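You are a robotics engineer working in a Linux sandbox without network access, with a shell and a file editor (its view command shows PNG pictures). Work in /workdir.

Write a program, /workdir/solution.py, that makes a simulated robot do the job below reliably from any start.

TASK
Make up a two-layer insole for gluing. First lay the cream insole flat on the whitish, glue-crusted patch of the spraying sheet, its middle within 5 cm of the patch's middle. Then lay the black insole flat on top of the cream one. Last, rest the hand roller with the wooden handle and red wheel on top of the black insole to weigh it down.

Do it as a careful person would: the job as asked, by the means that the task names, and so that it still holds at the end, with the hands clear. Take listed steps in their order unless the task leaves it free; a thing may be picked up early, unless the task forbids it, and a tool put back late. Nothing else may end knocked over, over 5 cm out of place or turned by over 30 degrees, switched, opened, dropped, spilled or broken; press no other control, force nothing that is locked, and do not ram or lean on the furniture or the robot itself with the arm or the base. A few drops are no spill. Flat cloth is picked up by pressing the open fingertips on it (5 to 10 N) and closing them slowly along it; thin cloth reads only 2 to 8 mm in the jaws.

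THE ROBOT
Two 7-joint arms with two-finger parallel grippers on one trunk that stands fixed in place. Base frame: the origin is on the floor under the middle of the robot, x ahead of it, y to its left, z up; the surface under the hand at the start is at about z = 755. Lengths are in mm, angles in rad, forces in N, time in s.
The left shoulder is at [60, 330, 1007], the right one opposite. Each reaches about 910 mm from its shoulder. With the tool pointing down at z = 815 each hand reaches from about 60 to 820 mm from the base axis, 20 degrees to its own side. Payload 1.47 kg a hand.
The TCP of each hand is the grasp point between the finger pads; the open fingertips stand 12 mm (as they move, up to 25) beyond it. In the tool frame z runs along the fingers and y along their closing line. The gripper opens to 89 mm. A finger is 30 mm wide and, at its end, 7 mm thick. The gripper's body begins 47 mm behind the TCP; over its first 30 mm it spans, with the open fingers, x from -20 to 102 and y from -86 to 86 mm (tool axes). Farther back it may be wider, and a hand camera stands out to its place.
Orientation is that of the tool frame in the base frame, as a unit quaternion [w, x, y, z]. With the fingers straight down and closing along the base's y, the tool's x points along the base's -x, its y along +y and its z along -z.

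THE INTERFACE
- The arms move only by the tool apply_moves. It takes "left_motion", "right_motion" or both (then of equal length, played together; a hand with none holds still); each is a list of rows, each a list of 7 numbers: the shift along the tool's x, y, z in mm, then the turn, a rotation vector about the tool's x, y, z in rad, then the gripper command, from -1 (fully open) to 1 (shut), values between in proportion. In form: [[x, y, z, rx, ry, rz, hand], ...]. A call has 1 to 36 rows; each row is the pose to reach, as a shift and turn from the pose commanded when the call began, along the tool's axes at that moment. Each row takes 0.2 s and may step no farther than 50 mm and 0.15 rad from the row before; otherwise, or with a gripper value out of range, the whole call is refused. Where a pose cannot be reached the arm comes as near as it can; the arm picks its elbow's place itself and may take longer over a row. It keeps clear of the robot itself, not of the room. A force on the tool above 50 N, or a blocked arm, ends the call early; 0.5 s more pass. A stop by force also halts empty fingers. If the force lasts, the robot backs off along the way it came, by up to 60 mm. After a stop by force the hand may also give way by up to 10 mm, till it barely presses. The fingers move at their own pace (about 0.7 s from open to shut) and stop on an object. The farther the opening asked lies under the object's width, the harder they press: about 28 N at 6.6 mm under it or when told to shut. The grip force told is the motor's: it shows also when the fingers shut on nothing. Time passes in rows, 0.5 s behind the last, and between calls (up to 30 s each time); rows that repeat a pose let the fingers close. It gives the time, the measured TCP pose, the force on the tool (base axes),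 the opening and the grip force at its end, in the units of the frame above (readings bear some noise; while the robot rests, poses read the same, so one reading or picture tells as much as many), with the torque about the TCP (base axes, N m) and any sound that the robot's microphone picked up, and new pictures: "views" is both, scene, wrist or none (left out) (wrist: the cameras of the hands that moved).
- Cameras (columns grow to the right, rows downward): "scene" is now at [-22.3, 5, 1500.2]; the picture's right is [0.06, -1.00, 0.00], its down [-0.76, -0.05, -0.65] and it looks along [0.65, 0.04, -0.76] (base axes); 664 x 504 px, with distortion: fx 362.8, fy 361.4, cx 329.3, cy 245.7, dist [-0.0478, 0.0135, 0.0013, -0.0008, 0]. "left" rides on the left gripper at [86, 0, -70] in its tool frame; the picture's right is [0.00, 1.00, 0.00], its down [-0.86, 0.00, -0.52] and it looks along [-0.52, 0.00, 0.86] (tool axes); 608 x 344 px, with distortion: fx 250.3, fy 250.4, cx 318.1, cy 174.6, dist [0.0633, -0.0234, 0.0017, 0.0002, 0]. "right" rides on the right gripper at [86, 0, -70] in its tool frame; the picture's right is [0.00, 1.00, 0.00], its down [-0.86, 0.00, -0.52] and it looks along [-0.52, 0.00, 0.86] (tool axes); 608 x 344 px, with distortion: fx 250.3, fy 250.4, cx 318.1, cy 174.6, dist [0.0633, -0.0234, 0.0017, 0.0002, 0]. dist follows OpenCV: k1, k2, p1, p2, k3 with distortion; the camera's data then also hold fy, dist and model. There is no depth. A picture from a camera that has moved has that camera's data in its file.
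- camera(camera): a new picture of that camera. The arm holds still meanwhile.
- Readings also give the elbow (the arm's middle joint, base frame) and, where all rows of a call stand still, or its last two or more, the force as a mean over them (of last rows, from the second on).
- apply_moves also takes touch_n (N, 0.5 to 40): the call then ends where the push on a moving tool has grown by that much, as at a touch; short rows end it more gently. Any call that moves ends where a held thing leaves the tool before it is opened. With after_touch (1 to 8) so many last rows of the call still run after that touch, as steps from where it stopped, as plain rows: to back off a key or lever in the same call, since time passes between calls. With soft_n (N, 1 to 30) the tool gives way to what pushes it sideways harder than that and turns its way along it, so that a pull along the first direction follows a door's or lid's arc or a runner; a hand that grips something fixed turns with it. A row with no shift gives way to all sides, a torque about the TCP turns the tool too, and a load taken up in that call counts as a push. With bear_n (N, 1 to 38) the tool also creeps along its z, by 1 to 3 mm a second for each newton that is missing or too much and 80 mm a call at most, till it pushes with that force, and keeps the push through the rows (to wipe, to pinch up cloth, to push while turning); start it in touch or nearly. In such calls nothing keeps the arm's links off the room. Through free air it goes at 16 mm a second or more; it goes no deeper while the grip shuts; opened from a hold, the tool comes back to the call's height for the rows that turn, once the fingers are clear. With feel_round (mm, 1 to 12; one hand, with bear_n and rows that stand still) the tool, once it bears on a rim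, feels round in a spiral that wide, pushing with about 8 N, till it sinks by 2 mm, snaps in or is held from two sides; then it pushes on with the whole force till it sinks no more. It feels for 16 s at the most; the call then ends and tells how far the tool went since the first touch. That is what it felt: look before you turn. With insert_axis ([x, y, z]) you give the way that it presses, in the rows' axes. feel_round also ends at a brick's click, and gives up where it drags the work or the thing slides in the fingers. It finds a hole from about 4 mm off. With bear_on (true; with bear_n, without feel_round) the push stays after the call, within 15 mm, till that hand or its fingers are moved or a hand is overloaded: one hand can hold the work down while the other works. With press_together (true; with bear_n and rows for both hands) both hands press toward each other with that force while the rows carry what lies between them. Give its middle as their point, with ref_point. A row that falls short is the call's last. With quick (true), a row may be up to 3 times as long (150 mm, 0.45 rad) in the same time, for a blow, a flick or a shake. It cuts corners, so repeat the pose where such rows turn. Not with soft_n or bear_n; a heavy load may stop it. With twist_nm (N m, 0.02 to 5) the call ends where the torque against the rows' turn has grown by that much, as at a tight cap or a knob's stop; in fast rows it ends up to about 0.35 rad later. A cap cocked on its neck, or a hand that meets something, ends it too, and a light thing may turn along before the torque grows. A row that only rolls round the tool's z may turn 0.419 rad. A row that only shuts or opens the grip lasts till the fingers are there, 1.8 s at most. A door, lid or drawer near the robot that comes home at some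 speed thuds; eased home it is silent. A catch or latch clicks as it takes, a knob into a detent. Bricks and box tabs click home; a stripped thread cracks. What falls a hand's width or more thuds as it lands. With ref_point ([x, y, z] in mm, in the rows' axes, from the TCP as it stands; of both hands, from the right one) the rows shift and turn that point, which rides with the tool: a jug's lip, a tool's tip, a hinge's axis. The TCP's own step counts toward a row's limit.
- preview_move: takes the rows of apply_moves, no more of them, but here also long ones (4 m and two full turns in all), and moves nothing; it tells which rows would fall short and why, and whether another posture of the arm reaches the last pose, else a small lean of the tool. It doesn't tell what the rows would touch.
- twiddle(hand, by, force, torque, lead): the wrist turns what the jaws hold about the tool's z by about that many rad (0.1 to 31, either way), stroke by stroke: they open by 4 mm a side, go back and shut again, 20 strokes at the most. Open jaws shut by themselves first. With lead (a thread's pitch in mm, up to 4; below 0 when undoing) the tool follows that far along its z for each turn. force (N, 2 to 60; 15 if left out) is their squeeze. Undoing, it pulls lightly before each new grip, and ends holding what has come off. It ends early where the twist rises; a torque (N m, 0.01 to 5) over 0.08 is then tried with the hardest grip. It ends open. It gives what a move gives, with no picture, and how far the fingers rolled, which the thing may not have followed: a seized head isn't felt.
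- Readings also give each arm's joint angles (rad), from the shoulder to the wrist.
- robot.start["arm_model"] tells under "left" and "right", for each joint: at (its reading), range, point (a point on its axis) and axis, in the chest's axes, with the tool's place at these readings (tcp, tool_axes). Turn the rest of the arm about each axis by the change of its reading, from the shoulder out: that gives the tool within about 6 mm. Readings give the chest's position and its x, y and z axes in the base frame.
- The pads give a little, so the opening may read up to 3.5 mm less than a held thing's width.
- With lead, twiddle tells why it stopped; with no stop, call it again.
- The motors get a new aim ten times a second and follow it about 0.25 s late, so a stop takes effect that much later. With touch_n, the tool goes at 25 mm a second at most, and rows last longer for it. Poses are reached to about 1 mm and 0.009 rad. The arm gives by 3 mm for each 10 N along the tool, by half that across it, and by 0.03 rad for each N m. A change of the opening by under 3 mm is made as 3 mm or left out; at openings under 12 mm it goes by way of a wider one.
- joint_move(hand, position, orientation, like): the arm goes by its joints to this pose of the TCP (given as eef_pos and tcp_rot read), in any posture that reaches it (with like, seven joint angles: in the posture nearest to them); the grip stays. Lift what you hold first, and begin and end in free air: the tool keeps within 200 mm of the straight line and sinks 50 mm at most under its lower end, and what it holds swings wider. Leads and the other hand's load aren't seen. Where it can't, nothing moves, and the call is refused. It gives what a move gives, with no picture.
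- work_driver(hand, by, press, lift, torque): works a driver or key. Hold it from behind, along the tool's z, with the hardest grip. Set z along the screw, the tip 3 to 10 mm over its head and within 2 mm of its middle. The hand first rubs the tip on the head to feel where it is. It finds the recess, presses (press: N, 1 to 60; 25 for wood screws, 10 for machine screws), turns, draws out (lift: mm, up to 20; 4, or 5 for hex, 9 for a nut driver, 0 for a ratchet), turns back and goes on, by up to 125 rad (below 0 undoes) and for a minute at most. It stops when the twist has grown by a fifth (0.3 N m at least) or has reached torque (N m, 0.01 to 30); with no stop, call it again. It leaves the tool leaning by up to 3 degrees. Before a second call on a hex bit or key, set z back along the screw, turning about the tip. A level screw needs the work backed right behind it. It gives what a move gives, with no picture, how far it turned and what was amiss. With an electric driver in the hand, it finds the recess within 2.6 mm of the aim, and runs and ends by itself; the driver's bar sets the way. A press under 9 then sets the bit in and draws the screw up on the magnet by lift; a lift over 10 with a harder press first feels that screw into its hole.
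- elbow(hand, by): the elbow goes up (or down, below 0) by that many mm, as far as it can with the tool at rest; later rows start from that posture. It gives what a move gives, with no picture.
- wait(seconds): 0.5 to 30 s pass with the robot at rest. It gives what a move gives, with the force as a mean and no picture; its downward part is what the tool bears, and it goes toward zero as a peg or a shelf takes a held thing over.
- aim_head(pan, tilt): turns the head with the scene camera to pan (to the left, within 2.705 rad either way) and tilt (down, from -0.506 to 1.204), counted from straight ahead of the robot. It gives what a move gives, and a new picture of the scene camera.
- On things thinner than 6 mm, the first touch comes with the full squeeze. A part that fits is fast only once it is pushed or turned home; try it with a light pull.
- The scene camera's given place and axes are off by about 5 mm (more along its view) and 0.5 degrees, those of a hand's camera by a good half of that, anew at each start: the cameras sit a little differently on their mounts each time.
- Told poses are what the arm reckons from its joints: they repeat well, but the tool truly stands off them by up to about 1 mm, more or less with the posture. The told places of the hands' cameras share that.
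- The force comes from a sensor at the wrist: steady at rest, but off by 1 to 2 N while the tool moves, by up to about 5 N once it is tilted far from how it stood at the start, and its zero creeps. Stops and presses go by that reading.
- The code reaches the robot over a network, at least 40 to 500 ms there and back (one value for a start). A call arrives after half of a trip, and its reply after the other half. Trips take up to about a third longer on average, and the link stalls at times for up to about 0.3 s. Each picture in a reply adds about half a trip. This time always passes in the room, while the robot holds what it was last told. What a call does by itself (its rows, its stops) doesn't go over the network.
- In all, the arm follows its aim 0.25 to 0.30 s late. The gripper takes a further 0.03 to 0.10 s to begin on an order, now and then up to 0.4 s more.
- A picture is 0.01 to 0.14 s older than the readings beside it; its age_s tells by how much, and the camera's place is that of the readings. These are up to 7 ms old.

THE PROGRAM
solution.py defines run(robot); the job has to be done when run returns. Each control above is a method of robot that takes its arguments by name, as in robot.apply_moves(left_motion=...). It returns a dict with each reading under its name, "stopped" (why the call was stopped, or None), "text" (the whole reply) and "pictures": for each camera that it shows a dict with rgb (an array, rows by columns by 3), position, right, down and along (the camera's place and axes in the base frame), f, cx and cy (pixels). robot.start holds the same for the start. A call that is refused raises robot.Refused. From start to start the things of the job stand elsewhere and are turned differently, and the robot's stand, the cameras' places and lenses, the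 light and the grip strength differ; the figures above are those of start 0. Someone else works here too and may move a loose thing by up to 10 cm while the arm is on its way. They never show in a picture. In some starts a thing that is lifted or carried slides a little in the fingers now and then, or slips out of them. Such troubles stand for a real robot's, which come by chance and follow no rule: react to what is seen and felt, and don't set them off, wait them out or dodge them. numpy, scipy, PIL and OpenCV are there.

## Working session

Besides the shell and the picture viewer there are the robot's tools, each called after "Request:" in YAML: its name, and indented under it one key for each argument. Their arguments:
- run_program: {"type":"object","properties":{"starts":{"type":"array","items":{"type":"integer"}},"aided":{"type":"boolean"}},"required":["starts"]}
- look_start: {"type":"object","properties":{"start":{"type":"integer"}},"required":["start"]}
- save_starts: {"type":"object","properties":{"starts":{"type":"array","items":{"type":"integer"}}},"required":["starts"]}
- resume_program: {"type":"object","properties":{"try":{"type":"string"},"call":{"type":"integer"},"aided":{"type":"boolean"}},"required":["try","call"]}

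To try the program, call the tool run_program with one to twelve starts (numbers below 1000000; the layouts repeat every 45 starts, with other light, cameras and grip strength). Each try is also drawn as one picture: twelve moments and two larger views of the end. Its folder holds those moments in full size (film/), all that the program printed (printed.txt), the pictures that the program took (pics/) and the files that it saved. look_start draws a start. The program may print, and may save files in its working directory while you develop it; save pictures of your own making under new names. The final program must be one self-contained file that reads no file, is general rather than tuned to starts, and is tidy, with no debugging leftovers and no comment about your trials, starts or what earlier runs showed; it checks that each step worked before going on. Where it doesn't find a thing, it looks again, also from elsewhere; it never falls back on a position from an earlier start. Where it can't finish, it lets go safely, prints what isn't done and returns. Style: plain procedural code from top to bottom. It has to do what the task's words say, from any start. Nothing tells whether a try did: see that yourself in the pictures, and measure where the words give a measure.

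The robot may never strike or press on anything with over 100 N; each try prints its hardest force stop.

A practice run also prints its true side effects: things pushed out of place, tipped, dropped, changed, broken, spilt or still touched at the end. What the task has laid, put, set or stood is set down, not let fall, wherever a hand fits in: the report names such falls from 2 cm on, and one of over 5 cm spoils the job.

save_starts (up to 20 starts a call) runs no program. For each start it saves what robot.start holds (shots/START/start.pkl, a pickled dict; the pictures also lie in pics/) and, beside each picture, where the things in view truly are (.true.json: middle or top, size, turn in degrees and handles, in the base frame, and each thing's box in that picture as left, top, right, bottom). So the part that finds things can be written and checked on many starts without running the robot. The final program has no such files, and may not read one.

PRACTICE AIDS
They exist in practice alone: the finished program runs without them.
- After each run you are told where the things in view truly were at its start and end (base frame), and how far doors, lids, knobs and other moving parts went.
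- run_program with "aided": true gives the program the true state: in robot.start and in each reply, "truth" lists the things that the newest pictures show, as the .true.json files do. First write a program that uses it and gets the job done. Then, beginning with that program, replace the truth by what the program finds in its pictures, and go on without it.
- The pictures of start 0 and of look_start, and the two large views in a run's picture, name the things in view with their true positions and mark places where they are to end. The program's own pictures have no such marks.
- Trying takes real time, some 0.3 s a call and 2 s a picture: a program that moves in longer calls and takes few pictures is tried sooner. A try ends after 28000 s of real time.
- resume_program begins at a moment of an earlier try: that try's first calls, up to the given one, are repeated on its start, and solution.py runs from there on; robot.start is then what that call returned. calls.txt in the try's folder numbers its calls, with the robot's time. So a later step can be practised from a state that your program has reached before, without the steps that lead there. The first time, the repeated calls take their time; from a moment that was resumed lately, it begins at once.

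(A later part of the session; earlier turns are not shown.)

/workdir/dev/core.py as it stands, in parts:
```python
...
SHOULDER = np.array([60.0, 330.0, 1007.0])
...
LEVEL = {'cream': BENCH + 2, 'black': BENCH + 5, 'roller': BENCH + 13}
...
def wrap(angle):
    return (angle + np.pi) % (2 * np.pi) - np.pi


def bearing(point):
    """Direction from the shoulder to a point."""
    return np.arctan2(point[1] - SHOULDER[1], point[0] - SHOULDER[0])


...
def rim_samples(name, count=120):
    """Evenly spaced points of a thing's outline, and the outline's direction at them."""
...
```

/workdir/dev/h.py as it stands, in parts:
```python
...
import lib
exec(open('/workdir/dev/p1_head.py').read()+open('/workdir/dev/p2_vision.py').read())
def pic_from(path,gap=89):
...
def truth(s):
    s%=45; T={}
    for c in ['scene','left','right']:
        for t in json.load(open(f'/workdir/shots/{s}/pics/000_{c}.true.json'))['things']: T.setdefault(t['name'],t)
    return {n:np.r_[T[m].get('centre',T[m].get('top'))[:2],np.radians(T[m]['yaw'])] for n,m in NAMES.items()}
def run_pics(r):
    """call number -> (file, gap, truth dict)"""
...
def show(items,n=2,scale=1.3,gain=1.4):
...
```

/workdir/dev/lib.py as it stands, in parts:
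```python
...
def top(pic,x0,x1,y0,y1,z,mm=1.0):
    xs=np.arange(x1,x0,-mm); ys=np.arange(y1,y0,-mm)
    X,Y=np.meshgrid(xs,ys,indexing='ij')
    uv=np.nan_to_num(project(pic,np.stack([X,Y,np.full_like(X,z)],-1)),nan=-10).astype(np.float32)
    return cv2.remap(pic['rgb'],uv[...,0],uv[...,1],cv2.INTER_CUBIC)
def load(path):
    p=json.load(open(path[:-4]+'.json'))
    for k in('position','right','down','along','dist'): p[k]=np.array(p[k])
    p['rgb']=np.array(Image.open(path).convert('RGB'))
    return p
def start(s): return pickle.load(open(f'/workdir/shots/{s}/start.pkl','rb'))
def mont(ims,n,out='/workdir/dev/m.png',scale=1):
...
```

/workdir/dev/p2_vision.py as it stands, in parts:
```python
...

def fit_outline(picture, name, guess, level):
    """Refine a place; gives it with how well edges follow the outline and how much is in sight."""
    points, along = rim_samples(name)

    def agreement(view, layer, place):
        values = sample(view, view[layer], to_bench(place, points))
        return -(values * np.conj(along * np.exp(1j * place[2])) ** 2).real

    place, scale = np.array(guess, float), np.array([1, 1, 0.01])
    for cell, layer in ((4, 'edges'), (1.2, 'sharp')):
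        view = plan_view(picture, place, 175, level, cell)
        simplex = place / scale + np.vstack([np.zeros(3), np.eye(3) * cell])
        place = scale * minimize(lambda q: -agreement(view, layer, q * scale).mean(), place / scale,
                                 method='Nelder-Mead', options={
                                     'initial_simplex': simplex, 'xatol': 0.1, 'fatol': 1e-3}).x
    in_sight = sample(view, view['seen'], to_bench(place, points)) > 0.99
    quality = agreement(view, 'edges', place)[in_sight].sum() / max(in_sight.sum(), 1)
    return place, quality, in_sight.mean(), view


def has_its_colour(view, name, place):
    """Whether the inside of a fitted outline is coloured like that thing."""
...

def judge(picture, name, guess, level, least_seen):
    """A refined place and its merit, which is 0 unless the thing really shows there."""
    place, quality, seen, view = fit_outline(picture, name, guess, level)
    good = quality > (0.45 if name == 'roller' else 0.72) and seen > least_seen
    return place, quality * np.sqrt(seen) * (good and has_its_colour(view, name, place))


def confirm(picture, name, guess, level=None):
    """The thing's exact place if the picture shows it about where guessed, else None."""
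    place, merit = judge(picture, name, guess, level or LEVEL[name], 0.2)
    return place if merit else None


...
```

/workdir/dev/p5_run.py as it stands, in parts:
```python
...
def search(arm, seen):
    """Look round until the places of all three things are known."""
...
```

View /workdir/runs/008_start0/film.png

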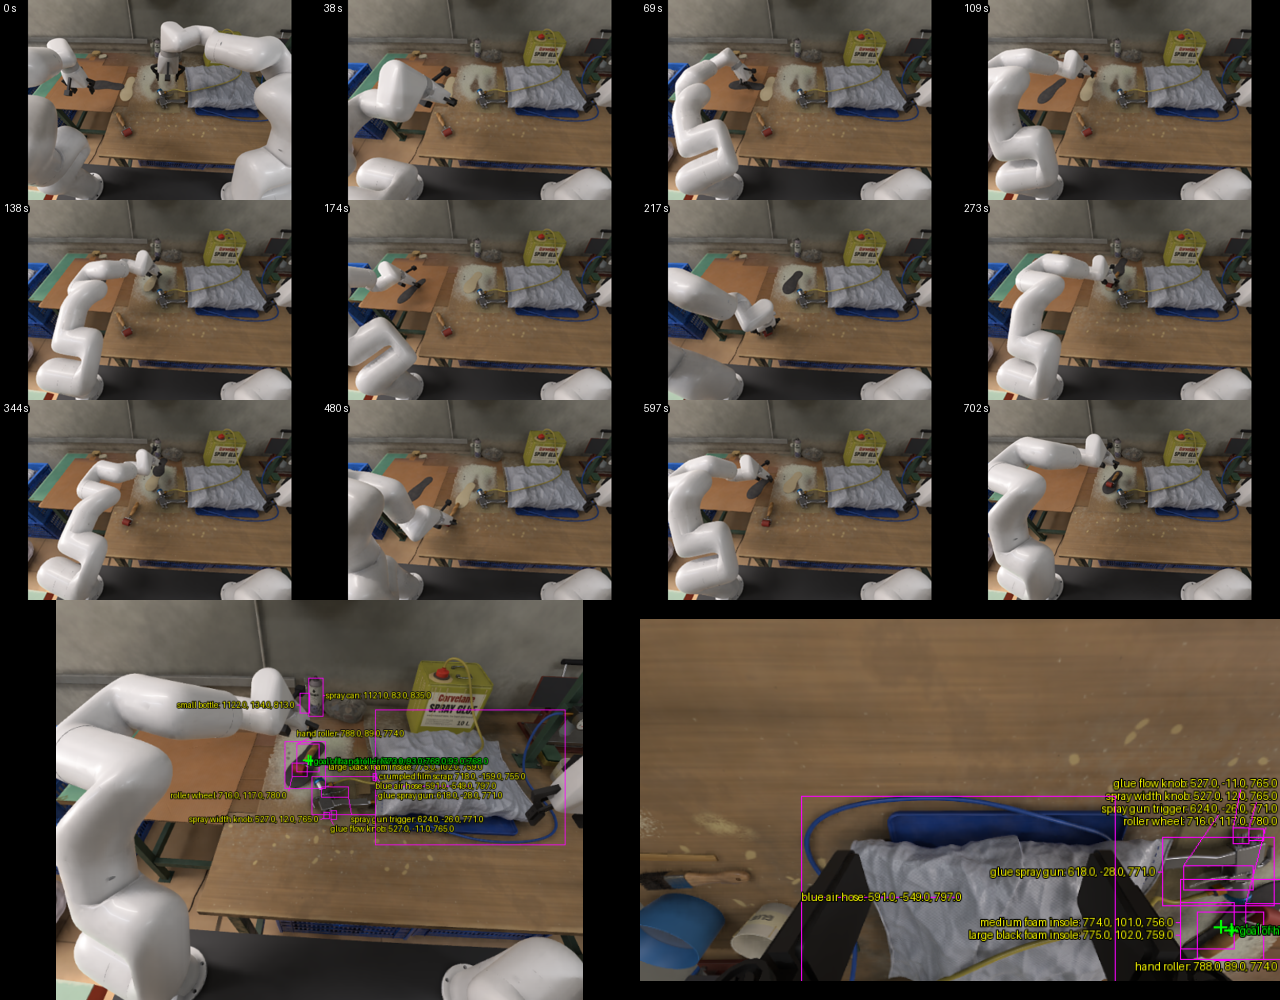

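```bash
cd /workdir/dev; cat lib.py; cat e8.py; ls ../runs; python plan.py
```

```text
import numpy as np, cv2, json, pickle
from PIL import Image
def project(pic,P):
    d=np.asarray(P,float)-pic['position']
    z=d@np.asarray(pic['along']); z=np.where(z>1,z,np.nan)
    x=d@np.asarray(pic['right'])/z; y=d@np.asarray(pic['down'])/z
    k1,k2,p1,p2,k3=pic['dist']; r2=x*x+y*y
    g=1+k1*r2+k2*r2**2+k3*r2**3
    g=np.where(r2<2.6,g,np.nan)
    u=(x*g+2*p1*x*y+p2*(r2+2*x*x))*pic['f']+pic['cx']
    v=(y*g+p1*(r2+2*y*y)+2*p2*x*y)*pic['fy']+pic['cy']
    return np.stack([u,v],-1)
def top(pic,x0,x1,y0,y1,z,mm=1.0):
    xs=np.arange(x1,x0,-mm); ys=np.arange(y1,y0,-mm)
    X,Y=np.meshgrid(xs,ys,indexing='ij')
    uv=np.nan_to_num(project(pic,np.stack([X,Y,np.full_like(X,z)],-1)),nan=-10).astype(np.float32)
    return cv2.remap(pic['rgb'],uv[...,0],uv[...,1],cv2.INTER_CUBIC)
def load(path):
    p=json.load(open(path[:-4]+'.json'))
    for k in('position','right','down','along','dist'): p[k]=np.array(p[k])
    p['rgb']=np.array(Image.open(path).convert('RGB'))
    return p
def start(s): return pickle.load(open(f'/workdir/shots/{s}/start.pkl','rb'))
def mont(ims,n,out='/workdir/dev/m.png',scale=1):
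    ims=[np.array(Image.open(i).convert('RGB')) if isinstance(i,str) else i for i in ims]
    ims=[np.dstack([i]*3) if i.ndim==2 else i for i in ims]
    if scale!=1: ims=[cv2.resize(i,None,fx=scale,fy=scale,interpolation=cv2.INTER_AREA if scale<1 else cv2.INTER_CUBIC) for i in ims]
    h=max(i.shape[0] for i in ims); w=max(i.shape[1] for i in ims)
    W=np.zeros((h*((len(ims)+n-1)//n),w*min(n,len(ims)),3),np.uint8)
    for k,i in enumerate(ims): W[h*(k//n):h*(k//n)+i.shape[0],w*(k%n):w*(k%n)+i.shape[1]]=i
    Image.fromarray(W).save(out)
def truth_of(arm,name):
    r=arm['robot'].camera(camera='left')
    for t in r.get('truth',[]):
        if t['name'].startswith(name): return t
def tp(t): return np.r_[t['centre'][:2],np.radians(t['yaw'])]
def tilt(arm):
    r=arm['robot'].camera(camera='left'); T={t['name']:t for t in r['truth']}
    return np.degrees(np.arcsin((T['roller wheel']['centre'][2]-T['hand roller']['centre'][2])/77.7))-4.4
def test(arm,s,lean,way,end=None):
        c=tp(truth_of(arm,'hand roller'))
        hold=(s,0,np.pi*way,lean)
        move(arm,hold_pose(c,hold,BENCH+70),82); c=tp(truth_of(arm,'hand roller'))
        pose=hold_pose(c,hold,BENCH+70); move(arm,pose); move(arm,at_height(pose,BENCH+6))
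        h=touch_down(arm,pose,735); pose=at_height(pose,h+4); move(arm,pose)
        arm['width']=59 if s>45 else 17
        work_fingers(arm,pose,0)
        move(arm,at_height(pose,BENCH+40),step=25)
        if end is None:
            move(arm,at_height(pose,BENCH+40)+(40,-40,0,0.6,0,0),step=25)
            end=at_height(pose,BENCH+40)
        move(arm,end,step=25)
        r=arm['reply']; print(f' s{s}:{tilt(arm):.0f}(g{r["left_finger_gap"]:.0f}/{r["left_grip_force"]:.0f})',end='')
        end[2]=touch_down(arm,end,735,3); arm['width']=64; release(arm,end)
def run(robot):
    arm={'robot':robot,'reply':robot.start,'gap':OPEN,'width':0}
    take_start_poses(arm)
    move(arm,view_pose(np.array([400.,200]),300),OPEN)
    c=tp(truth_of(arm,'hand roller'))
    way=int(np.cos(c[2]-bearing(c))<0)
    test(arm,68,0.1,way,np.r_[420 if way else 500,170,BENCH+40,-0.4,0.1,0])
    for lean in (0.5,0.2):
        print('\nlean',lean,'to butt' if way else 'to wheel')
        for s in (54,58,62,66,70,74,80,14,20,26,32):
            try: test(arm,s,lean,way)
            except Setback as e:
                print(f' s{s}:X',str(e)[-70:-45],end=''); let_go(arm)
003_start4
004_start12
004_start26
005_start12
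006_start0
006_start113
006_start23
006_start26
006_start3
006_start46
006_start58
006_start62
006_start68
006_start75
006_start8
006_start9
007_start1
007_start15
008_start0
008_start12
008_start13
008_start7
009_start0
009_start15
009_start7
010_start7
011_start1
011_start15
011_start16
011_start7
 0 goal [-10.  16.] | b(st0) l0.5 504-617 | c l0.5 502-614 | b l0.62 494-597 | r l0.35 204-557  0.0s
 1 goal [-10.  16.] | c l0.5 502-614 | b(st0) l0.2 553-612 | b l0.62 491-597 | r l0.5 176-610  0.0s
 2 goal [-10.  16.] | c l0.5 502-614 | b(st0) l0.2 589-630 | b l0.62 494-597 | r l0.5 256-527  0.0s
 3 goal [-9. 17.] | c l0.62 488-612 | b(st0) l0.2 413-610 | b l0.62 493-615 | r l0.62 239-607  0.0s
 4 goal [-9. 17.] | c l0.62 488-612 | b l0.62 519-615 | r l0.5 256-544  0.0s
 5 goal [-10.  16.] | c l0.5 502-614 | b l0.62 451-597 | r(st1) l0.2 232-380 | r l0.5 256-610  0.0s
 6 goal [-12.  15.] | c l0.5 500-600 | b l0.62 575-616 | r l0.5 254-512  0.0s
 7 goal [-12.  15.] | c l0.5 500-600 | b l0.5 459-603 | r l0.5 219-512  0.0s
 8 goal [-12.  14.] | c l0.74 515-611 | b(st7) l0.74 547-634 | b l0.74 505-614 | r l0.5 227-560  0.0s
 9 goal [-15.  19.] | b(st0) l0.74 490-608 | c l0.85 512-625 | b l0.85 479-628 | r l0.5 256-585  0.0s
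10 goal [-9. 17.] | c l0.62 488-612 | b(st0) l0.2 566-618 | b l0.62 495-615 | r l0.5 256-544  0.0s
11 goal [-10.  16.] | c l0.5 502-614 | b l0.62 554-597 | r l0.5 245-527  0.0s
12 goal [-10.  16.] | c l0.5 502-614 | DRAG b | DRAG b | b l0.5 538-634 | r l0.35 214-557  0.0s
13 goal [-15.  19.] | c l0.85 512-625 | b(st0) l0 587-615 | b l0.85 479-628 | r l0.5 256-585  0.0s
14 goal [-10.  16.] | c l0.5 502-614 | b(st0) l0.2 586-632 | b l0.62 494-597 | r l0.5 231-527  0.0s
15 goal [-10.  16.] | c l0.5 502-614 | b(st0) l0.2 455-616 | b l0.62 494-597 | r l0 191-628  0.0s
16 goal [-10.  16.] | c l0.5 502-614 | DRAG b | DRAG b | b l0.62 501-600 | r l0.5 256-527  0.0s
17 goal [-15.  19.] | c l0.85 512-625 | b(st0) l0.2 561-620 | b l0.85 479-628 | r l0.5 256-585  0.0s
18 goal [-9. 17.] | c l0.62 488-612 | b l0.62 540-628 | r l0.5 220-544  0.0s
19 goal [-9. 17.] | c l0.62 488-612 | b l0.62 549-615 | r l0.5 208-544  0.0s
20 goal [-12.  15.] | c l0.5 500-600 | b l0.5 469-603 | r l0.62 174-492  0.0s
21 goal [-12.  15.] | c l0.5 500-600 | b(st0) l0 587-615 | b l0.5 508-603 | r l0.5 248-512  0.0s
22 goal [-10.  16.] | c l0.5 502-614 | b l0.62 498-597 | r l0 175-628  0.0s
23 goal [-10.  16.] | c l0.5 451-614 | b l0.62 553-597 | r l0.5 256-527  0.0s
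24 goal [-10.  16.] | c l0.5 502-614 | DRAG b | b l0.62 536-602 | r l0 201-628  0.0s
25 goal [-12.  15.] | c l0.5 500-600 | b l0.5 483-603 | r l0.5 208-595  0.0s
26 goal [-11.  16.] | c l0.85 506-614 | DRAG b | DRAG b | b l0.85 563-639 | r l0.5 238-574  0.0s
27 goal [-10.  16.] | c l0.5 502-614 | b l0.62 481-597 | r l0.5 228-610  0.0s
28 goal [-10.  16.] | c l0.5 502-614 | b(st0) l0.2 590-629 | b l0.62 494-597 | r l0.5 241-527  0.0s
29 goal [-11.  16.] | c l0.85 506-614 | DRAG b | b l0.85 514-617 | r l0.5 256-574  0.0s
30 goal [-12.  14.] | c l0.74 515-611 | b(st0) l0.2 535-588 | b l0.74 486-614 | r l0.5 248-560  0.0s
31 goal [-11.  16.] | c l0.85 506-614 | DRAG b | b l0.85 547-617 | r l0.5 256-574  0.0s
32 goal [-9. 17.] | c l0.62 488-612 | b(st0) l0.2 586-631 | b l0.62 497-615 | r l0.5 245-544  0.0s
33 goal [-11.  16.] | c l0.85 506-614 | b l0.85 611-639 | r l0.5 218-574  0.0s
34 goal [-10.  16.] | c l0.5 502-614 | b l0.62 506-597 | r l0.2 192-592  0.0s
```

```bash
cd /workdir/runs; for r in 009_* 010_* 011_*; do echo == $r; cat $r/printed.txt | cut -c1-400; done
```

```text
== 009_start0

GRIP 62 0.5 47 to butt closed:t0 z-4 g58.0/27 up:t1 z-7 g58.0/28 SETBACK stopped in row 12 (left hand): the held thing left the tool; the commanded pose is now the measured one
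GRIP 62 0.5 0 to butt closed:t0 z-4 g58.0/27 up:t0 z-4 g58.0/27 far:t1 z-5 g58.0/27 wait:t1 z-5 g58.0/27 back:t2 z-10 g58.0/26
GRIP 32 0.5 0 to butt closed:t3 z-5 g19.1/28 SETBACK stopped in row 3 (left hand): the held thing left the tool; the commanded pose is now the measured one
GRIP 68 0.5 0 to butt closed:t3 z-5 g58.3/27 up:t3 z-5 g58.3/28 SETBACK stopped in row 9 (left hand): the held thing left the tool; the commanded pose is now the measured one
GRIP 28 0.5 0 to butt closed:t4 z-12 g18.0/28 SETBACK stopped in row 3 (left hand): the held thing left the tool; the commanded pose is now the measured one
GRIP 62 0.5 0 to wheel
GRIP 30 0.5 0 to wheel
GRIP 68 0.5 0 to wheel
== 009_start15

GRIP 62 0.5 47 to butt SETBACK the hand fell short of its pose
GRIP 62 0.5 0 to butt SETBACK the hand fell short of its pose
GRIP 32 0.5 0 to butt closed:t0 z-4 g18.9/28 up:t0 z-3 g18.9/28 far:t0 z-4 g18.9/28 wait:t0 z-4 g18.9/28 back:t0 z-4 g18.9/28
GRIP 68 0.5 0 to butt closed:t2 z-3 g58.5/27 up:t2 z-4 g58.5/27 far:t2 z-3 g58.5/27 wait:t2 z-3 g58.5/27 back:t1 z-3 g58.5/27
GRIP 28 0.5 0 to butt closed:t3 z-4 g21.1/27 up:t3 z-4 g21.1/27 far:t3 z-4 g21.1/27 wait:t3 z-4 g21.1/27 back:t4 z-5 g21.1/27
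GRIP 62 0.5 0 to wheel closed:t0 z-4 g58.8/28 up:t0 z-4 g58.8/27 far:t0 z-5 g58.8/27 wait:t0 z-4 g58.8/27 back:t0 z-5 g58.8/27
GRIP 30 0.5 0 to wheel SETBACK stopped in row 9 (left hand): the held thing left the tool; the commanded pose is now the measured one
GRIP 68 0.5 0 to wheel closed:t0 z-4 g58.5/27 up:t0 z-5 g58.5/27 far:t0 z-5 g58.5/26 wait:t1 z-6 g58.5/26 back:t1 z-6 g58.5/27
== 009_start7

GRIP 62 0.5 47 to butt closed:t0 z-4 g58.1/23 up:t0 z-4 g58.1/24 far:t4 z-5 g58.1/24 wait:t3 z-5 g58.1/24 back:t4 z-5 g58.1/23
GRIP 62 0.5 0 to butt closed:t2 z-4 g58.1/23 up:t2 z-4 g58.1/23 far:t3 z-3 g58.1/23 wait:t3 z-4 g58.1/23 back:t2 z-4 g58.1/23
GRIP 32 0.5 0 to butt closed:t3 z-4 g20.0/22 up:t3 z-4 g20.0/22 far:t2 z-5 g20.0/22 wait:t3 z-5 g20.0/22 SETBACK stopped in row 6 (left hand): the held thing left the tool; the commanded pose is now the measured one
GRIP 68 0.5 0 to butt closed:t0 z-3 g58.3/24 up:t0 z-3 g58.3/24 far:t0 z-4 g58.3/23 wait:t0 z-4 g58.3/23 back:t1 z-3 g58.3/23
GRIP 28 0.5 0 to butt closed:t3 z-4 g21.3/24 up:t3 z-5 g21.3/24 far:t3 z-4 g21.3/23 wait:t3 z-5 g21.3/23 back:t5 z-7 g21.3/23
GRIP 62 0.5 0 to wheel closed:t0 z-4 g58.9/24 up:t0 z-4 g58.9/24 far:t0 z-5 g58.9/24 wait:t0 z-5 g58.9/24 back:t0 z-5 g58.9/24
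GRIP 30 0.5 0 to wheel closed:t0 z-5 g18.1/18 up:t0 z-5 g18.1/18 far:t1 z-6 g18.1/18 wait:t1 z-6 g18.1/18 back:t1 z-6 g18.1/19
GRIP 68 0.5 0 to wheel closed:t0 z-4 g58.3/24 up:t0 z-4 g58.3/23 far:t0 z-4 g58.3/24 wait:t0 z-4 g58.3/24 back:t1 z-6 g58.3/24
== 010_start7
start [ 4.7759e+02  2.2699e+02  7.7378e+02 -2.3000e-01  5.0000e-01 -1.0000e-02] | [770.0, 156.0, 759.0] y171.0 t0 [758.0, 761.0] | [534.0, 213.0, 776.0] y166.0 t7 [752.0, 800.0]
via [ 4.7844e+02  2.2765e+02  7.7427e+02 -2.3000e-01  5.0000e-01  0.0000e+00] | [770.0, 156.0, 759.0] y171.0 t0 [758.0, 761.0] | [535.0, 213.0, 776.0] y166.0 t7 [753.0, 800.0]
on [ 5.2798e+02  2.1613e+02  7.7406e+02 -2.3000e-01  5.0000e-01  0.0000e+00] | [788.0, 151.0, 759.0] y171.0 t0 [758.0, 761.0] | [585.0, 202.0, 777.0] y166.0 t6 [755.0, 799.0]
on [ 5.7880e+02  2.0197e+02  7.7366e+02 -2.3000e-01  5.0000e-01 -1.0000e-02] | [830.0, 140.0, 759.0] y175.0 t0 [758.0, 761.0] | [636.0, 188.0, 778.0] y166.0 t5 [756.0, 799.0]
on [ 6.2857e+02  1.9006e+02  7.7367e+02 -2.3000e-01  5.0000e-01  0.0000e+00] | [877.0, 127.0, 759.0] y175.0 t0 [758.0, 761.0] | [686.0, 176.0, 778.0] y166.0 t5 [758.0, 799.0]
on [ 7.3077e+02  1.6626e+02  7.7417e+02 -2.3000e-01  5.0000e-01  0.0000e+00] | [879.0, 126.0, 759.0] y175.0 t0 [758.0, 761.0] | [788.0, 152.0, 779.0] y167.0 t5 [759.0, 799.0]
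== 011_start1
 s68:-1(g20/29)
lean 0.5 to wheel
 s54:6(g59/27) s58:2(g59/28) s62:2(g59/27) s66:X e held thing left the too s70:17(g58/27) s74:17(g58/27) s80:17(g58/26) s14:0(g20/28) s20:2(g18/28) s26:1(g17/17) s32:-1(g19/27)
lean 0.2 to wheel
 s54:17(g58/27) s58:18(g58/27) s62:17(g58/26) s66:17(g58/27) s70:17(g58/27) s74:17(g58/28) s80:X e held thing left the too s14:-1(g19/21) s20:-1(g18/28) s26:0(g18/28) s32:X e held thing left the too
== 011_start15
 s68:0(g58/27)
lean 0.5 to butt
 s54:-2(g58/27) s58:1(g58/27) s62:-3(g58/27) s66:-3(g58/27) s70:-4(g58/27) s74:-4(g58/27) s80:-4(g58/27) s14:-29(g24/26) s20:-33(g23/26) s26:-4(g22/27) s32:-4(g20/28)
lean 0.2 to butt
 s54:-4(g57/27) s58:-3(g58/27) s62:-2(g58/28) s66:-3(g58/27) s70:-3(g58/28) s74:-4(g58/27) s80:-3(g58/27) s14:-26(g26/27) s20:-28(g24/27) s26:-4(g23/28) s32:-4(g22/28)
== 011_start16
 s68:17(g58/20)
lean 0.5 to wheel
 s54:6(g59/20) s58:2(g59/21) s62:2(g59/21) s66:3(g58/21) s70:17(g58/20) s74:17(g58/20) s80:18(g58/20) s14:-12(g20/20) s20:1(g19/20) s26:2(g19/21) s32:X e held thing left the too
lean 0.2 to wheel
 s54:X e held thing left the too s58:17(g58/21) s62:17(g58/21) s66:17(g58/20) s70:17(g58/20) s74:17(g58/20) s80:17(g44/21) s14:-2(g19/19) s20:2(g18/22) s26:X e held thing left the too s32:20(g58/20)
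== 011_start7
 s68:0(g58/23)
lean 0.5 to butt
 s54:-2(g58/23) s58:-1(g58/24) s62:-4(g58/23) s66:-4(g58/24) s70:-3(g58/23) s74:-3(g58/24) s80:-3(g58/24) s14:-30(g24/22) s20:-33(g23/19) s26:-4(g22/23) s32:-4(g20/23)
lean 0.2 to butt
 s54:-4(g57/23) s58:11(g58/23) s62:-3(g58/24) s66:-4(g58/23) s70:-3(g58/23) s74:-4(g58/24) s80:-3(g58/23) s14:-27(g26/23) s20:-30(g25/23) s26:-5(g23/24) s32:-4(g22/23)
```

```bash
cd /workdir/dev; python - <<'E'
from h import *
for s in range(35):
    T=truth(s); r=T['roller']
    print(s, np.round(r[:2]), 'r%.0f'%np.linalg.norm(r[:2]-SHOULDER[:2]), 'skew to-butt %.2f'%wrap(r[2]+np.pi-bearing(r)), end=' || ' if s%2==0 else '\n')
E
```

```text
0 [401. 247.] r351 skew to-butt 0.85 || 1 [328. 232.] r285 skew to-butt -2.88
2 [417. 253.] r365 skew to-butt 2.46 || 3 [384.   1.] r462 skew to-butt 2.75
4 [301. -81.] r476 skew to-butt -1.56 || 5 [295. 175.] r282 skew to-butt 3.06
6 [441. 292.] r383 skew to-butt 1.71 || 7 [409. 150.] r393 skew to-butt -0.76
8 [410. 323.] r350 skew to-butt 1.14 || 9 [397.  34.] r449 skew to-butt 1.75
10 [407.  77.] r429 skew to-butt 1.64 || 11 [414. 232.] r367 skew to-butt -1.34
12 [429. 255.] r377 skew to-butt -0.72 || 13 [410.  -6.] r485 skew to-butt -1.52
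14 [275. 120.] r301 skew to-butt 2.03 || 15 [353. 185.] r327 skew to-butt 0.23
16 [368. 160.] r352 skew to-butt -2.18 || 17 [449. -37.] r535 skew to-butt -0.52
18 [377.  63.] r414 skew to-butt 0.68 || 19 [401. 194.] r367 skew to-butt -0.84
20 [271. 228.] r234 skew to-butt -1.24 || 21 [317.  93.] r350 skew to-butt -1.65
22 [345. 245.] r297 skew to-butt -0.64 || 23 [350.  71.] r389 skew to-butt -2.20
24 [377. 217.] r337 skew to-butt -0.22 || 25 [279.  97.] r320 skew to-butt -2.99
26 [305. 228.] r265 skew to-butt 2.12 || 27 [328. 248.] r280 skew to-butt 0.45
28 [333. -14.] r439 skew to-butt -0.79 || 29 [440. 224.] r395 skew to-butt 2.59
30 [472. 281.] r415 skew to-butt 1.03 || 31 [474. 236.] r425 skew to-butt 2.00
32 [380.  98.] r395 skew to-butt 1.36 || 33 [465. 272.] r409 skew to-butt -0.64
34 [336.  95.] r362 skew to-butt 0.23 || 
```

```bash
cd /workdir/dev; python - <<'E'
import re
s=open('p2_vision.py').read()
s=s.replace('''def fit_outline(picture, name, guess, level):
    """Refine a place; gives it with how well edges follow the outline and how much is in sight."""
    points, along = rim_samples(name)
''','''def fit_outline(picture, name, guess, level, squash):
    """Refine a place; gives it with how well edges follow the outline and how much is in sight."""
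    points, along = rim_samples(name)
    points = points * (1, squash)
''')
s=s.replace('''def judge(picture, name, guess, level, least_seen):''','''def judge(picture, name, guess, level, least_seen, squash=1):''')
s=s.replace('''fit_outline(picture, name, guess, level)
''','''fit_outline(picture, name, guess, level, squash)
''')
s=s.replace('''def confirm(picture, name, guess, level=None):''','''def confirm(picture, name, guess, level=None, squash=1):''')
s=s.replace('''level or LEVEL[name], 0.2)''','''level or LEVEL[name], 0.2, squash)''')
open('p2_vision.py','w').write(s)
E
python - <<'E'
from h import *
for r in ('008_start0','008_start7','008_start12','008_start13'):
    P=run_pics(r)
    for c,(f,g,T) in P.items():
        if g<61 and g>40:
            p=pic_from(f,g)
            n='cream' if g<55 else 'black'
            if g>57.6 or n not in T: continue
            o=f'{r} #{c} {n} gap {g} z{T[n][3]}'
            for sq in (1,0.92,0.88,0.85,0.82):
                pl,q,s,v=fit_outline(p,n,T[n][:3]+(3,-3,0.03),T[n][3]+1.5,sq)
                d=pl-T[n][:3]
                o+=f' | {sq}: q{q:.2f} ({d[0]:.1f},{d[1]:.1f},{np.degrees(wrap(d[2])):.1f}){"" if has_its_colour(v,n,pl) else "X"}'
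            print(o)
E
```

```text
008_start0 #32 black gap 56.5 z759.0 | 1: q0.46 (-7.1,-6.5,5.3) | 0.92: q0.54 (-2.2,-5.7,5.6) | 0.88: q0.59 (-1.9,-4.0,3.7) | 0.85: q0.86 (-4.9,-0.8,-1.3) | 0.82: q0.95 (-4.3,0.4,-1.7)
008_start0 #54 cream gap 51.5 z757.0 | 1: q0.45 (3.5,13.3,-4.3)X | 0.92: q0.54 (-2.5,-4.9,6.2) | 0.88: q0.71 (-5.3,-1.7,0.4) | 0.85: q0.81 (-4.6,-0.7,-0.1) | 0.82: q0.91 (-4.3,0.2,-0.4)
008_start0 #76 black gap 56.5 z759.0 | 1: q0.47 (2.7,3.5,2.3) | 0.92: q0.88 (-5.0,-4.5,3.8) | 0.88: q0.81 (-4.8,-2.4,-0.2) | 0.85: q0.93 (-4.3,-1.4,-0.6) | 0.82: q0.95 (-4.0,-0.4,-0.8)
008_start0 #248 cream gap 51.8 z757.0 | 1: q0.51 (2.9,8.2,-1.0) | 0.92: q0.52 (0.9,12.8,-6.4) | 0.88: q0.59 (0.4,9.7,-5.2) | 0.85: q0.70 (-0.3,11.0,-6.8)X | 0.82: q0.92 (-2.8,4.4,-2.8)
008_start0 #288 black gap 56.5 z761.0 | 1: q0.64 (-6.3,-7.8,6.1) | 0.92: q0.71 (-4.4,-5.1,-0.8) | 0.88: q0.93 (-5.8,-3.0,-0.7) | 0.85: q0.91 (-5.3,-1.8,-1.2) | 0.82: q0.93 (-4.6,-0.8,-1.5)
008_start7 #32 cream gap 52.4 z757.0 | 1: q0.56 (7.0,-7.9,8.2) | 0.92: q0.75 (4.1,-3.5,0.3) | 0.88: q0.85 (5.9,-3.2,1.8) | 0.85: q0.94 (8.0,3.2,-3.7)X | 0.82: q0.93 (6.7,2.1,-2.9)
008_start7 #56 black gap 56.7 z759.0 | 1: q0.63 (3.6,-11.6,4.0) | 0.92: q0.82 (7.6,-4.9,3.5) | 0.88: q0.91 (7.9,-3.5,1.8) | 0.85: q0.97 (7.2,1.5,-2.5) | 0.82: q0.97 (7.5,-0.1,-1.8)
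008_start12 #32 cream gap 52.0 z757.0 | 1: q0.49 (4.8,-9.7,9.5) | 0.92: q0.61 (2.4,-5.7,4.6)X | 0.88: q0.79 (0.6,-2.6,0.1) | 0.85: q0.88 (1.8,-2.4,-0.3) | 0.82: q0.94 (4.3,1.5,-3.0)
008_start12 #71 black gap 56.9 z759.0 | 1: q0.79 (-0.9,-8.9,5.3) | 0.92: q0.62 (3.6,-8.1,5.4) | 0.88: q0.91 (2.4,-5.4,2.5) | 0.85: q0.92 (1.5,-3.2,-0.6) | 0.82: q0.97 (3.0,-0.5,-2.1)
008_start12 #75 black gap 56.9 z759.0 | 1: q0.76 (-0.7,-8.5,5.1) | 0.92: q0.74 (2.6,-6.8,4.2) | 0.88: q0.90 (2.0,-4.6,1.9) | 0.85: q0.96 (3.6,1.1,-2.7) | 0.82: q0.97 (3.0,-0.5,-2.3)
008_start12 #97 black gap 56.9 z760.0 | 1: q0.66 (2.3,-0.1,1.3) | 0.92: q0.93 (-0.2,-4.7,1.9) | 0.88: q0.91 (2.2,-4.2,2.4) | 0.85: q0.91 (1.1,-2.5,-0.6) | 0.82: q0.97 (1.8,-1.0,-1.1)
008_start13 #32 cream gap 52.8 z757.0 | 1: q0.39 (5.6,14.1,-7.6) | 0.92: q0.62 (-3.7,-5.1,-0.5)X | 0.88: q0.71 (-3.4,-3.7,-0.9)X | 0.85: q0.82 (-3.8,-2.7,-0.7)X | 0.82: q0.89 (-2.6,-2.3,-1.1)
008_start13 #55 black gap 57.1 z759.0 | 1: q0.68 (-4.6,-11.4,0.6) | 0.92: q0.68 (-5.6,-7.2,0.2) | 0.88: q0.74 (-5.0,-5.9,-0.2) | 0.85: q0.84 (-4.6,-4.7,-0.6) | 0.82: q0.91 (-4.3,-3.6,-0.8)
008_start13 #114 black gap 57.6 z760.0 | 1: q0.42 (6.2,12.3,-5.8) | 0.92: q0.77 (6.0,15.3,-10.2) | 0.88: q0.73 (5.1,13.3,-9.5) | 0.85: q0.81 (0.2,4.8,-5.1) | 0.82: q0.95 (-3.1,-1.9,-1.1)
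```

```bash
cd /workdir/dev; python - <<'E'
from h import *
for r in ('008_start0','008_start7','008_start12','008_start13'):
    P=run_pics(r); prev=None
    for c,(f,g,T) in P.items():
        if g<61 and g>40:
            p=pic_from(f,g)
            n='cream' if g<55 else 'black'
            if g>57.6 or n not in T: continue
            o=f'{r} #{c} {n} gap {g}'
            # bias from the last picture before the grip
            cs=[k for k in P if k<c and P[k][1]>70][-1]
            f0,g0,T0=P[cs]
            if n in T0:
                b=fit_outline(pic_from(f0,g0),n,T0[n][:3],LEVEL[n],1)[0]-T0[n][:3]
                o+=f' bias {np.hypot(*b[:2]):.1f} {np.degrees(b[2]):.1f}'
            for sq in (0.83,0.81,0.79,0.77):
                pl,q,s,v=fit_outline(p,n,T[n][:3]+(-3,3,-0.03),T[n][3]+1.5,sq)
                d=pl-T[n][:3]
                o+=f' | {sq}: q{q:.2f} ({d[0]:.1f},{d[1]:.1f},{np.degrees(wrap(d[2])):.1f}){"" if has_its_colour(v,n,pl) else "X"}'
            print(o,'s%.2f'%s)
show([('008_start13',32),('008_start7',56),('008_start0',54),('008_start0',76)],scale=1.1,gain=1.0)
E
```

```text
008_start0 #32 black gap 56.5 bias 4.7 0.1 | 0.83: q0.93 (-4.5,0.1,-1.6) | 0.81: q0.97 (-4.2,0.6,-1.7) | 0.79: q0.98 (-3.2,1.9,-2.4) | 0.77: q0.98 (-2.6,2.1,-2.8) s0.34
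008_start0 #54 cream gap 51.5 bias 4.5 0.0 | 0.83: q0.72 (0.7,9.1,-5.5)X | 0.81: q0.77 (0.7,8.8,-5.9)X | 0.79: q0.95 (-3.2,1.0,-1.0) | 0.77: q0.93 (-2.6,3.5,-2.4) s0.32
008_start0 #76 black gap 56.5 bias 3.7 -0.0 | 0.83: q0.96 (-4.2,-0.6,-0.6) | 0.81: q0.94 (-3.7,0.0,-0.9) | 0.79: q0.97 (-2.8,1.4,-1.7) | 0.77: q0.97 (-2.2,1.2,-1.8) s0.38
008_start0 #248 cream gap 51.8 bias 3.7 0.4 | 0.83: q0.90 (-2.7,4.5,-2.6) | 0.81: q0.92 (-2.6,4.3,-3.1) | 0.79: q0.95 (-3.4,2.9,-2.4) | 0.77: q0.94 (-2.2,1.7,-2.0) s0.28
008_start0 #288 black gap 56.5 bias 4.4 0.6 | 0.83: q0.83 (-0.7,9.0,-6.8) | 0.81: q0.96 (-4.2,-0.4,-1.8) | 0.79: q0.97 (-3.9,0.6,-2.1) | 0.77: q0.97 (-3.5,1.0,-2.5) s0.33
008_start7 #32 cream gap 52.4 bias 6.1 0.1 | 0.83: q0.94 (7.6,2.4,-3.4)X | 0.81: q0.92 (6.9,1.4,-2.6) | 0.79: q0.89 (6.7,0.8,-2.5) | 0.77: q0.75 (7.3,0.4,-2.9) s0.35
008_start7 #56 black gap 56.7 bias 6.6 -0.8 | 0.83: q0.97 (7.4,0.5,-2.1) | 0.81: q0.94 (7.6,-0.1,-2.1) | 0.79: q0.82 (7.8,-0.2,-2.4) | 0.77: q0.58 (7.1,-1.4,-2.3) s0.35
008_start12 #32 cream gap 52.0 bias 2.1 -0.3 | 0.83: q0.77 (6.2,6.4,-6.2)X | 0.81: q0.80 (5.4,5.7,-5.8)X | 0.79: q0.92 (2.8,0.6,-2.2) | 0.77: q0.91 (4.2,0.0,-2.2) s0.33
008_start12 #71 black gap 56.9 bias 3.0 -0.1 | 0.83: q0.96 (2.5,-0.2,-2.1) | 0.81: q0.97 (2.5,-1.2,-1.7) | 0.79: q0.96 (3.0,-1.6,-1.7) | 0.77: q0.87 (4.1,-2.0,-2.0) s0.38
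008_start12 #75 black gap 56.9 bias 3.0 -0.1 | 0.83: q0.97 (2.4,-2.0,-1.4) | 0.81: q0.97 (2.9,-0.9,-2.1) | 0.79: q0.94 (3.9,-1.3,-2.3) | 0.77: q0.79 (4.4,-0.7,-3.1) s0.38
008_start12 #97 black gap 56.9 bias 4.3 -0.1 | 0.83: q0.95 (1.3,-1.7,-0.7) | 0.81: q0.97 (1.7,-0.4,-1.4) | 0.79: q0.96 (3.6,-0.7,-1.9) | 0.77: q0.82 (3.3,0.3,-2.5) s0.37
008_start13 #32 cream gap 52.8 bias 3.4 -0.7 | 0.83: q0.87 (-2.5,-2.4,-1.3)X | 0.81: q0.90 (-2.2,-1.8,-1.4) | 0.79: q0.91 (-2.1,-0.8,-1.8) | 0.77: q0.92 (-0.8,-0.6,-2.3)X s0.36
008_start13 #55 black gap 57.1 bias 5.0 0.3 | 0.83: q0.89 (-4.5,-3.9,-0.7) | 0.81: q0.94 (-4.0,-3.3,-0.9) | 0.79: q0.97 (-3.4,-2.5,-1.3) | 0.77: q0.97 (-2.8,-2.0,-1.7) s0.41
008_start13 #114 black gap 57.6 bias 3.1 0.2 | 0.83: q0.94 (-3.1,-2.2,-1.1) | 0.81: q0.95 (-2.7,-1.7,-1.2) | 0.79: q0.96 (-1.9,-1.0,-1.9) | 0.77: q0.95 (-1.3,-0.3,-2.4) s0.36
```

View /workdir/dev/m.png

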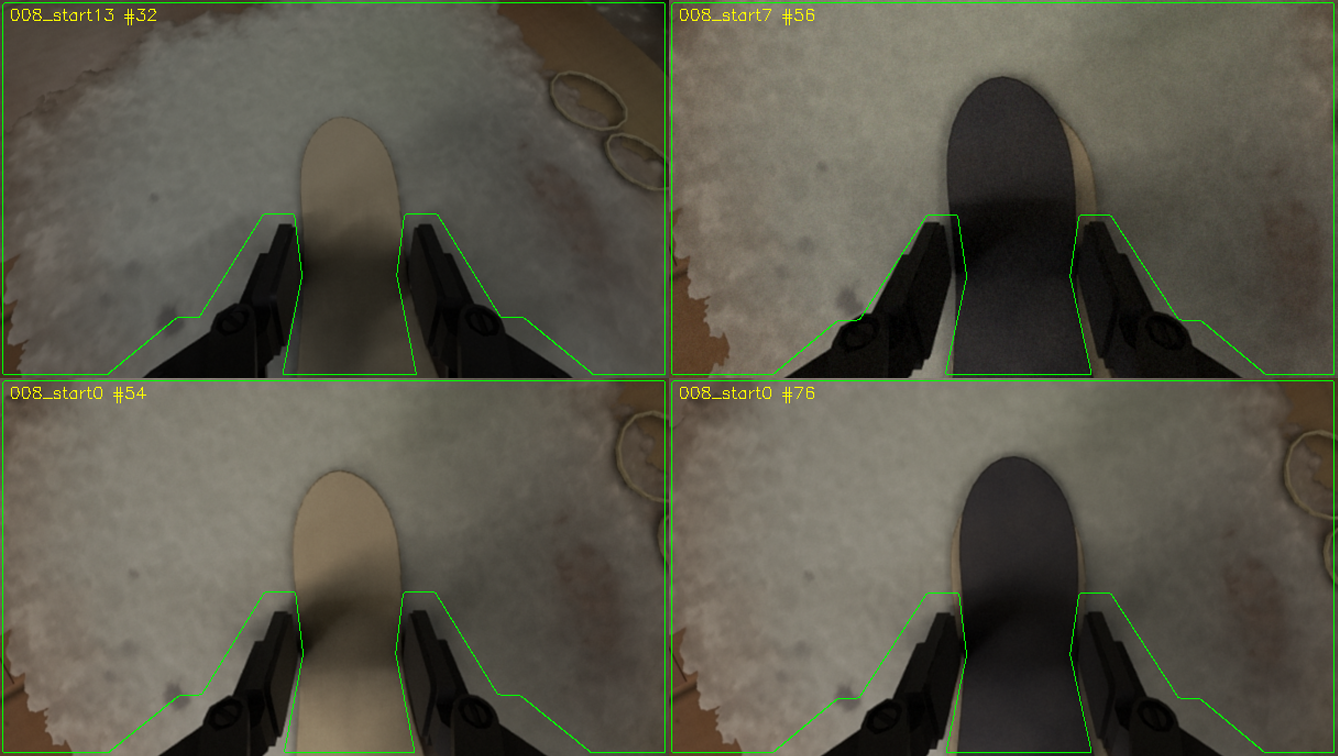

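```bash
cd /workdir/runs; python - <<'E'
import re,glob,numpy as np
for f in sorted(glob.glob('008*/log.txt')):
    print(f); prev=None; ctx=''
    for l in open(f):
        if re.match('[A-Z]',l): ctx=l[:90].strip()
        m=re.search(r'#(\d+) .*?t\d+ (\[.*?\]) .* j(\[.*?\])',l)
        if m:
            j=np.array(eval(m[3]))
            if prev is not None and (abs(j[4])>1.2)!=(abs(prev[4])>1.2): print('  ',m[1],m[2],prev.round(2),'->',j.round(2),ctx)
            prev=j
E
python - <<'E'
import pickle
d=pickle.load(open('/workdir/shots/0/start.pkl','rb'))
print(d['arm_model']['left'])
E
```

```text
008_start0/log.txt
008_start12/log.txt
   102 [396.7, 300.5, 845.4] [-0.09  0.45  0.45  1.75 -0.39  0.47  0.26] -> [-0.82 -0.45  0.75  2.82  1.2   0.79 -1.97] CARRY_OVER  {roller:(430.3,256.0,2.20) black:(772.2,104.6,2.83) cream:(773.4,102.8,2.83)}
   105 [369.9, 306.6, 961.6] [-0.82 -0.45  0.75  2.81  1.2   0.79 -1.97] -> [-0.82 -1.15  0.74  2.76  0.88  1.18 -0.7 ] LOOK  (393.4,305.1) 300
   120 [467.7, 196.8, 800.5] [-0.68  0.06  0.5   2.57  0.7   0.92 -2.51] -> [ 0.11  0.15  0.21  2.42  3.01  0.04 -3.08] CARRY_OVER  {roller:(369.0,221.5,1.35) black:(772.2,104.6,2.83) cream:(773.4,102.8,2.83)}
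008_start13/log.txt
   133 [464.8, 176.2, 799.4] [ 0.1   0.43  0.39  2.07  0.43  0.86 -2.15] -> [ 0.39  0.19  0.14  2.4   2.24 -0.1  -2.15] CARRY_OVER  {roller:(405.8,-6.28,0.84) black:(818.6,47.0,2.79) cream:(819.9,47.8,2.84)} ro
   134 [776.2, 60.1, 800.5] [ 0.39  0.19  0.14  2.4   2.24 -0.1  -2.15] -> [ 0.83  1.1  -0.72  1.25  1.06  0.61 -0.61] CARRY_OVER  {roller:(405.8,-6.28,0.84) black:(818.6,47.0,2.79) cream:(819.9,47.8,2.84)} ro
008_start7/log.txt
   153 [788.0, 106.0, 950.6] [ 2.15  0.76 -1.87  2.05  1.07  0.98 -0.7 ] -> [ 0.97  1.07 -1.21  1.24  1.25  0.96 -0.55] LOOK  (852.9,84.7) 300
   157 [373.8, 158.7, 955.5] [ 0.86  0.86 -1.44  1.9   1.3   0.83 -0.77] -> [ 2.5   1.23 -2.2   2.7   1.17  1.23 -0.84] LOOK  (411.0,138.2) 300
   159 [640.0, 271.1, 950.1] [ 2.5   1.23 -2.2   2.7   1.17  1.23 -0.84] -> [ 1.45  0.9  -1.6   2.07  1.37  0.88 -0.85] LOOK  (706.8,265.1) 300
   166 [494.1, 361.9, 954.1] [ 2.9   1.34 -2.18  2.68  1.23  1.36 -0.89] -> [ 1.9   0.69 -2.13  2.52  1.13  0.89 -1.18] LOOK  (788.4,727.9) 300
   176 [515.4, 18.0, 952.2] [ 2.09  0.69 -1.62  2.2   1.2   0.7  -0.8 ] -> [ 2.09  0.69 -1.62  2.2   1.2   0.7  -0.8 ] RELEASE  (509.9,21.6,933.7,-0.60,0.54,0.00)
   177 [787.8, 105.1, 1050.6] [ 2.09  0.69 -1.62  2.2   1.2   0.7  -0.8 ] -> [ 0.88  0.96 -1.22  1.04  1.08  1.12 -0.41] LOOK  (852.9,84.7) 400
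   185 [817.8, 406.3, 1051.2] [ 1.47  0.88 -1.8   1.93  1.2   1.09 -0.73] -> [ 0.51  1.03 -1.36  1.04  1.22  1.18 -0.44] LOOK  (885.9,412.9) 400
   187 [529.7, 227.4, 1051.5] [ 0.51  1.03 -1.36  1.04  1.22  1.18 -0.44] -> [ 1.92  0.9  -2.13  2.26  1.19  1.2  -1.06] LOOK  (276.1,-6.59) 400
   195 [740.6, 168.4, 841.5] [ 2.21  1.46 -2.71  2.74  0.8   1.44 -0.74] -> [ 1.02  1.16 -1.23  1.46  1.31  1.02 -0.6 ] CARRY_OVER  {roller:(792.6,155.6,2.92) black:(997.4,111.6,3.04) cream:(340.1,455.7,3.13)}
   219 [423.0, 239.9, 953.1] [ 2.22  0.83 -1.84  2.74  1.34  0.75 -0.93] -> [ 2.38  1.04 -2.21  2.72  1.15  0.96 -0.81] LOOK  (477.4,226.7,2.90) 300
{'at': [-1.31092, -0.27053, 0.9889, 2.22163, 0.25621, 1.0835, 2.67891], 'range': [[-3.05433, 3.05433], [-2.02458, 2.05949], [-3.05433, 3.05433], [-0.05236, 3.15905], [-3.05433, 3.05433], [-1.65806, 3.10669], [-3.05433, 3.05433]], 'point': [[60.0, 330.0, 0.0], [60.0, 330.0, 0.0], [39.9, 254.3, 282.3], [89.4, 270.0, 290.1], [400.8, 402.6, 196.4], [400.8, 402.6, 196.4], [469.0, 436.4, 99.5]], 'axis': [[0.0, 0.0, -1.0], [-0.9664, 0.2569, 0.0], [0.0686, 0.2582, -0.9637], [-0.3244, 0.9192, 0.2232], [-0.7922, -0.3929, 0.467], [-0.4448, 0.8956, -0.0009], [-0.0017, 0.0002, 1.0]], 'slides': [False, False, False, False, False, False, False], 'tcp': [469.3, 436.3, -50.2], 'tool_axes': [[-1.0, 0.0017, -0.0017], [0.0017, 1.0, -0.0002], [0.0017, -0.0002, -1.0]]}
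```

```bash
cd /workdir/dev; python - <<'E'
import json,numpy as np
from h import *
def alls(s):
    T={}
    for c in ['scene','left','right']:
        for t in json.load(open(f'/workdir/shots/{s}/pics/000_{c}.true.json'))['things']: T.setdefault(t['name'],t)
    return T
T=alls(0)
for n,t in T.items(): print(n,{k:v for k,v in t.items() if k not in('name','box')})
for s in range(1,35,3):
    T=alls(s); p=np.array(T['spraying sheet'].get('centre',T['spraying sheet'].get('top'))[:2])
    print(s,[(np.array(T[n]['centre'][:2])-p).round().tolist()+[T[n]['yaw']] for n in ('glue spray gun','spray width knob') if n in T])
E
```

```text
medium foam insole {'centre': [696.0, 276.0, 755.0], 'size': [250.0, 92.0, 3.0], 'yaw': -179.0, 'tilt': 1, 'foot_top_z': [752.0, 758.0]}
spraying sheet {'top': [785.0, 85.0, 755.0], 'size': [200.0, 310.0], 'yaw': -90.0}
large black foam insole {'centre': [714.0, 439.0, 758.0], 'size': [270.0, 99.0, 3.0], 'yaw': 90.0, 'tilt': 0, 'foot_top_z': [757.0, 760.0]}
hand roller {'centre': [401.0, 247.0, 763.0], 'size': [155.0, 61.0, 27.0], 'yaw': -145.0, 'tilt': 0, 'foot_top_z': [750.0, 777.0]}
glue spray gun {'centre': [618.0, -28.0, 771.0], 'size': [159.0, 38.0, 204.0], 'yaw': 21.0, 'tilt': 91, 'foot_top_z': [745.0, 797.0]}
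glue flow knob {'centre': [527.0, -11.0, 765.0], 'handles': [[524.0, -12.0, 764.0]], 'moves': 'turns', 'axis': [-0.93, -0.36, -0.07], 'pivot': [537.0, -7.0, 765.0], 'now': 360.0, 'shut_open': [0.0, 360.0]}
spray width knob {'centre': [527.0, 12.0, 765.0], 'handles': [[526.0, 11.0, 765.0]], 'moves': 'turns', 'axis': [-0.93, -0.36, -0.07], 'pivot': [529.0, 12.0, 765.0], 'now': 180.0, 'shut_open': [0.0, 180.0]}
spray gun trigger {'centre': [624.0, -26.0, 771.0], 'handles': [[627.0, -31.0, 771.0]], 'moves': 'turns', 'axis': [0.07, 0.01, -1.0], 'pivot': [603.0, 27.0, 770.0], 'now': -0.0, 'shut_open': [0.0, 16.0]}
roller wheel {'centre': [337.0, 203.0, 769.0], 'moves': 'turns', 'axis': [0.57, -0.82, 0.0], 'pivot': [337.0, 203.0, 769.0], 'now': -0.0, 'shut_open': [0.0, 360.0]}
crumpled film scrap {'centre': [718.0, -159.0, 755.0], 'corners': [[732.0, -161.0, 757.0], [708.0, -152.0, 753.0], [704.0, -157.0, 757.0], [728.0, -166.0, 754.0]], 'top_z': 763.0}
rubber band {'centre': [784.0, -78.0, 756.0], 'size': [28.0, 40.0, 2.0], 'yaw': -75.0, 'tilt': 0, 'foot_top_z': [755.0, 757.0]}
yellow glue hose {'centre': [769.0, -356.0, 901.0], 'corners': [[1016.0, -390.0, 1052.0], [661.0, -14.0, 774.0], [609.0, -208.0, 860.0], [817.0, -530.0, 873.0]], 'top_z': 1077.0}Traceback (most recent call last):
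  File "<stdin>", line 12, in <module>
KeyError: 'yaw'
```

```bash
cd /workdir/dev; python - <<'E'
from h import *
import lib
P=run_pics('008_start7'); ks=list(P)
ims=[]
for c in ks[:5]:
    f,g,T=P[c]; p=load(f); im=lib.top(p,200,1000,-200,700,755,1.6)
    ims.append(np.uint8(np.clip(im*1.3,0,255)))
mont(ims[:4],2)
E
```

```text
(no output)
```

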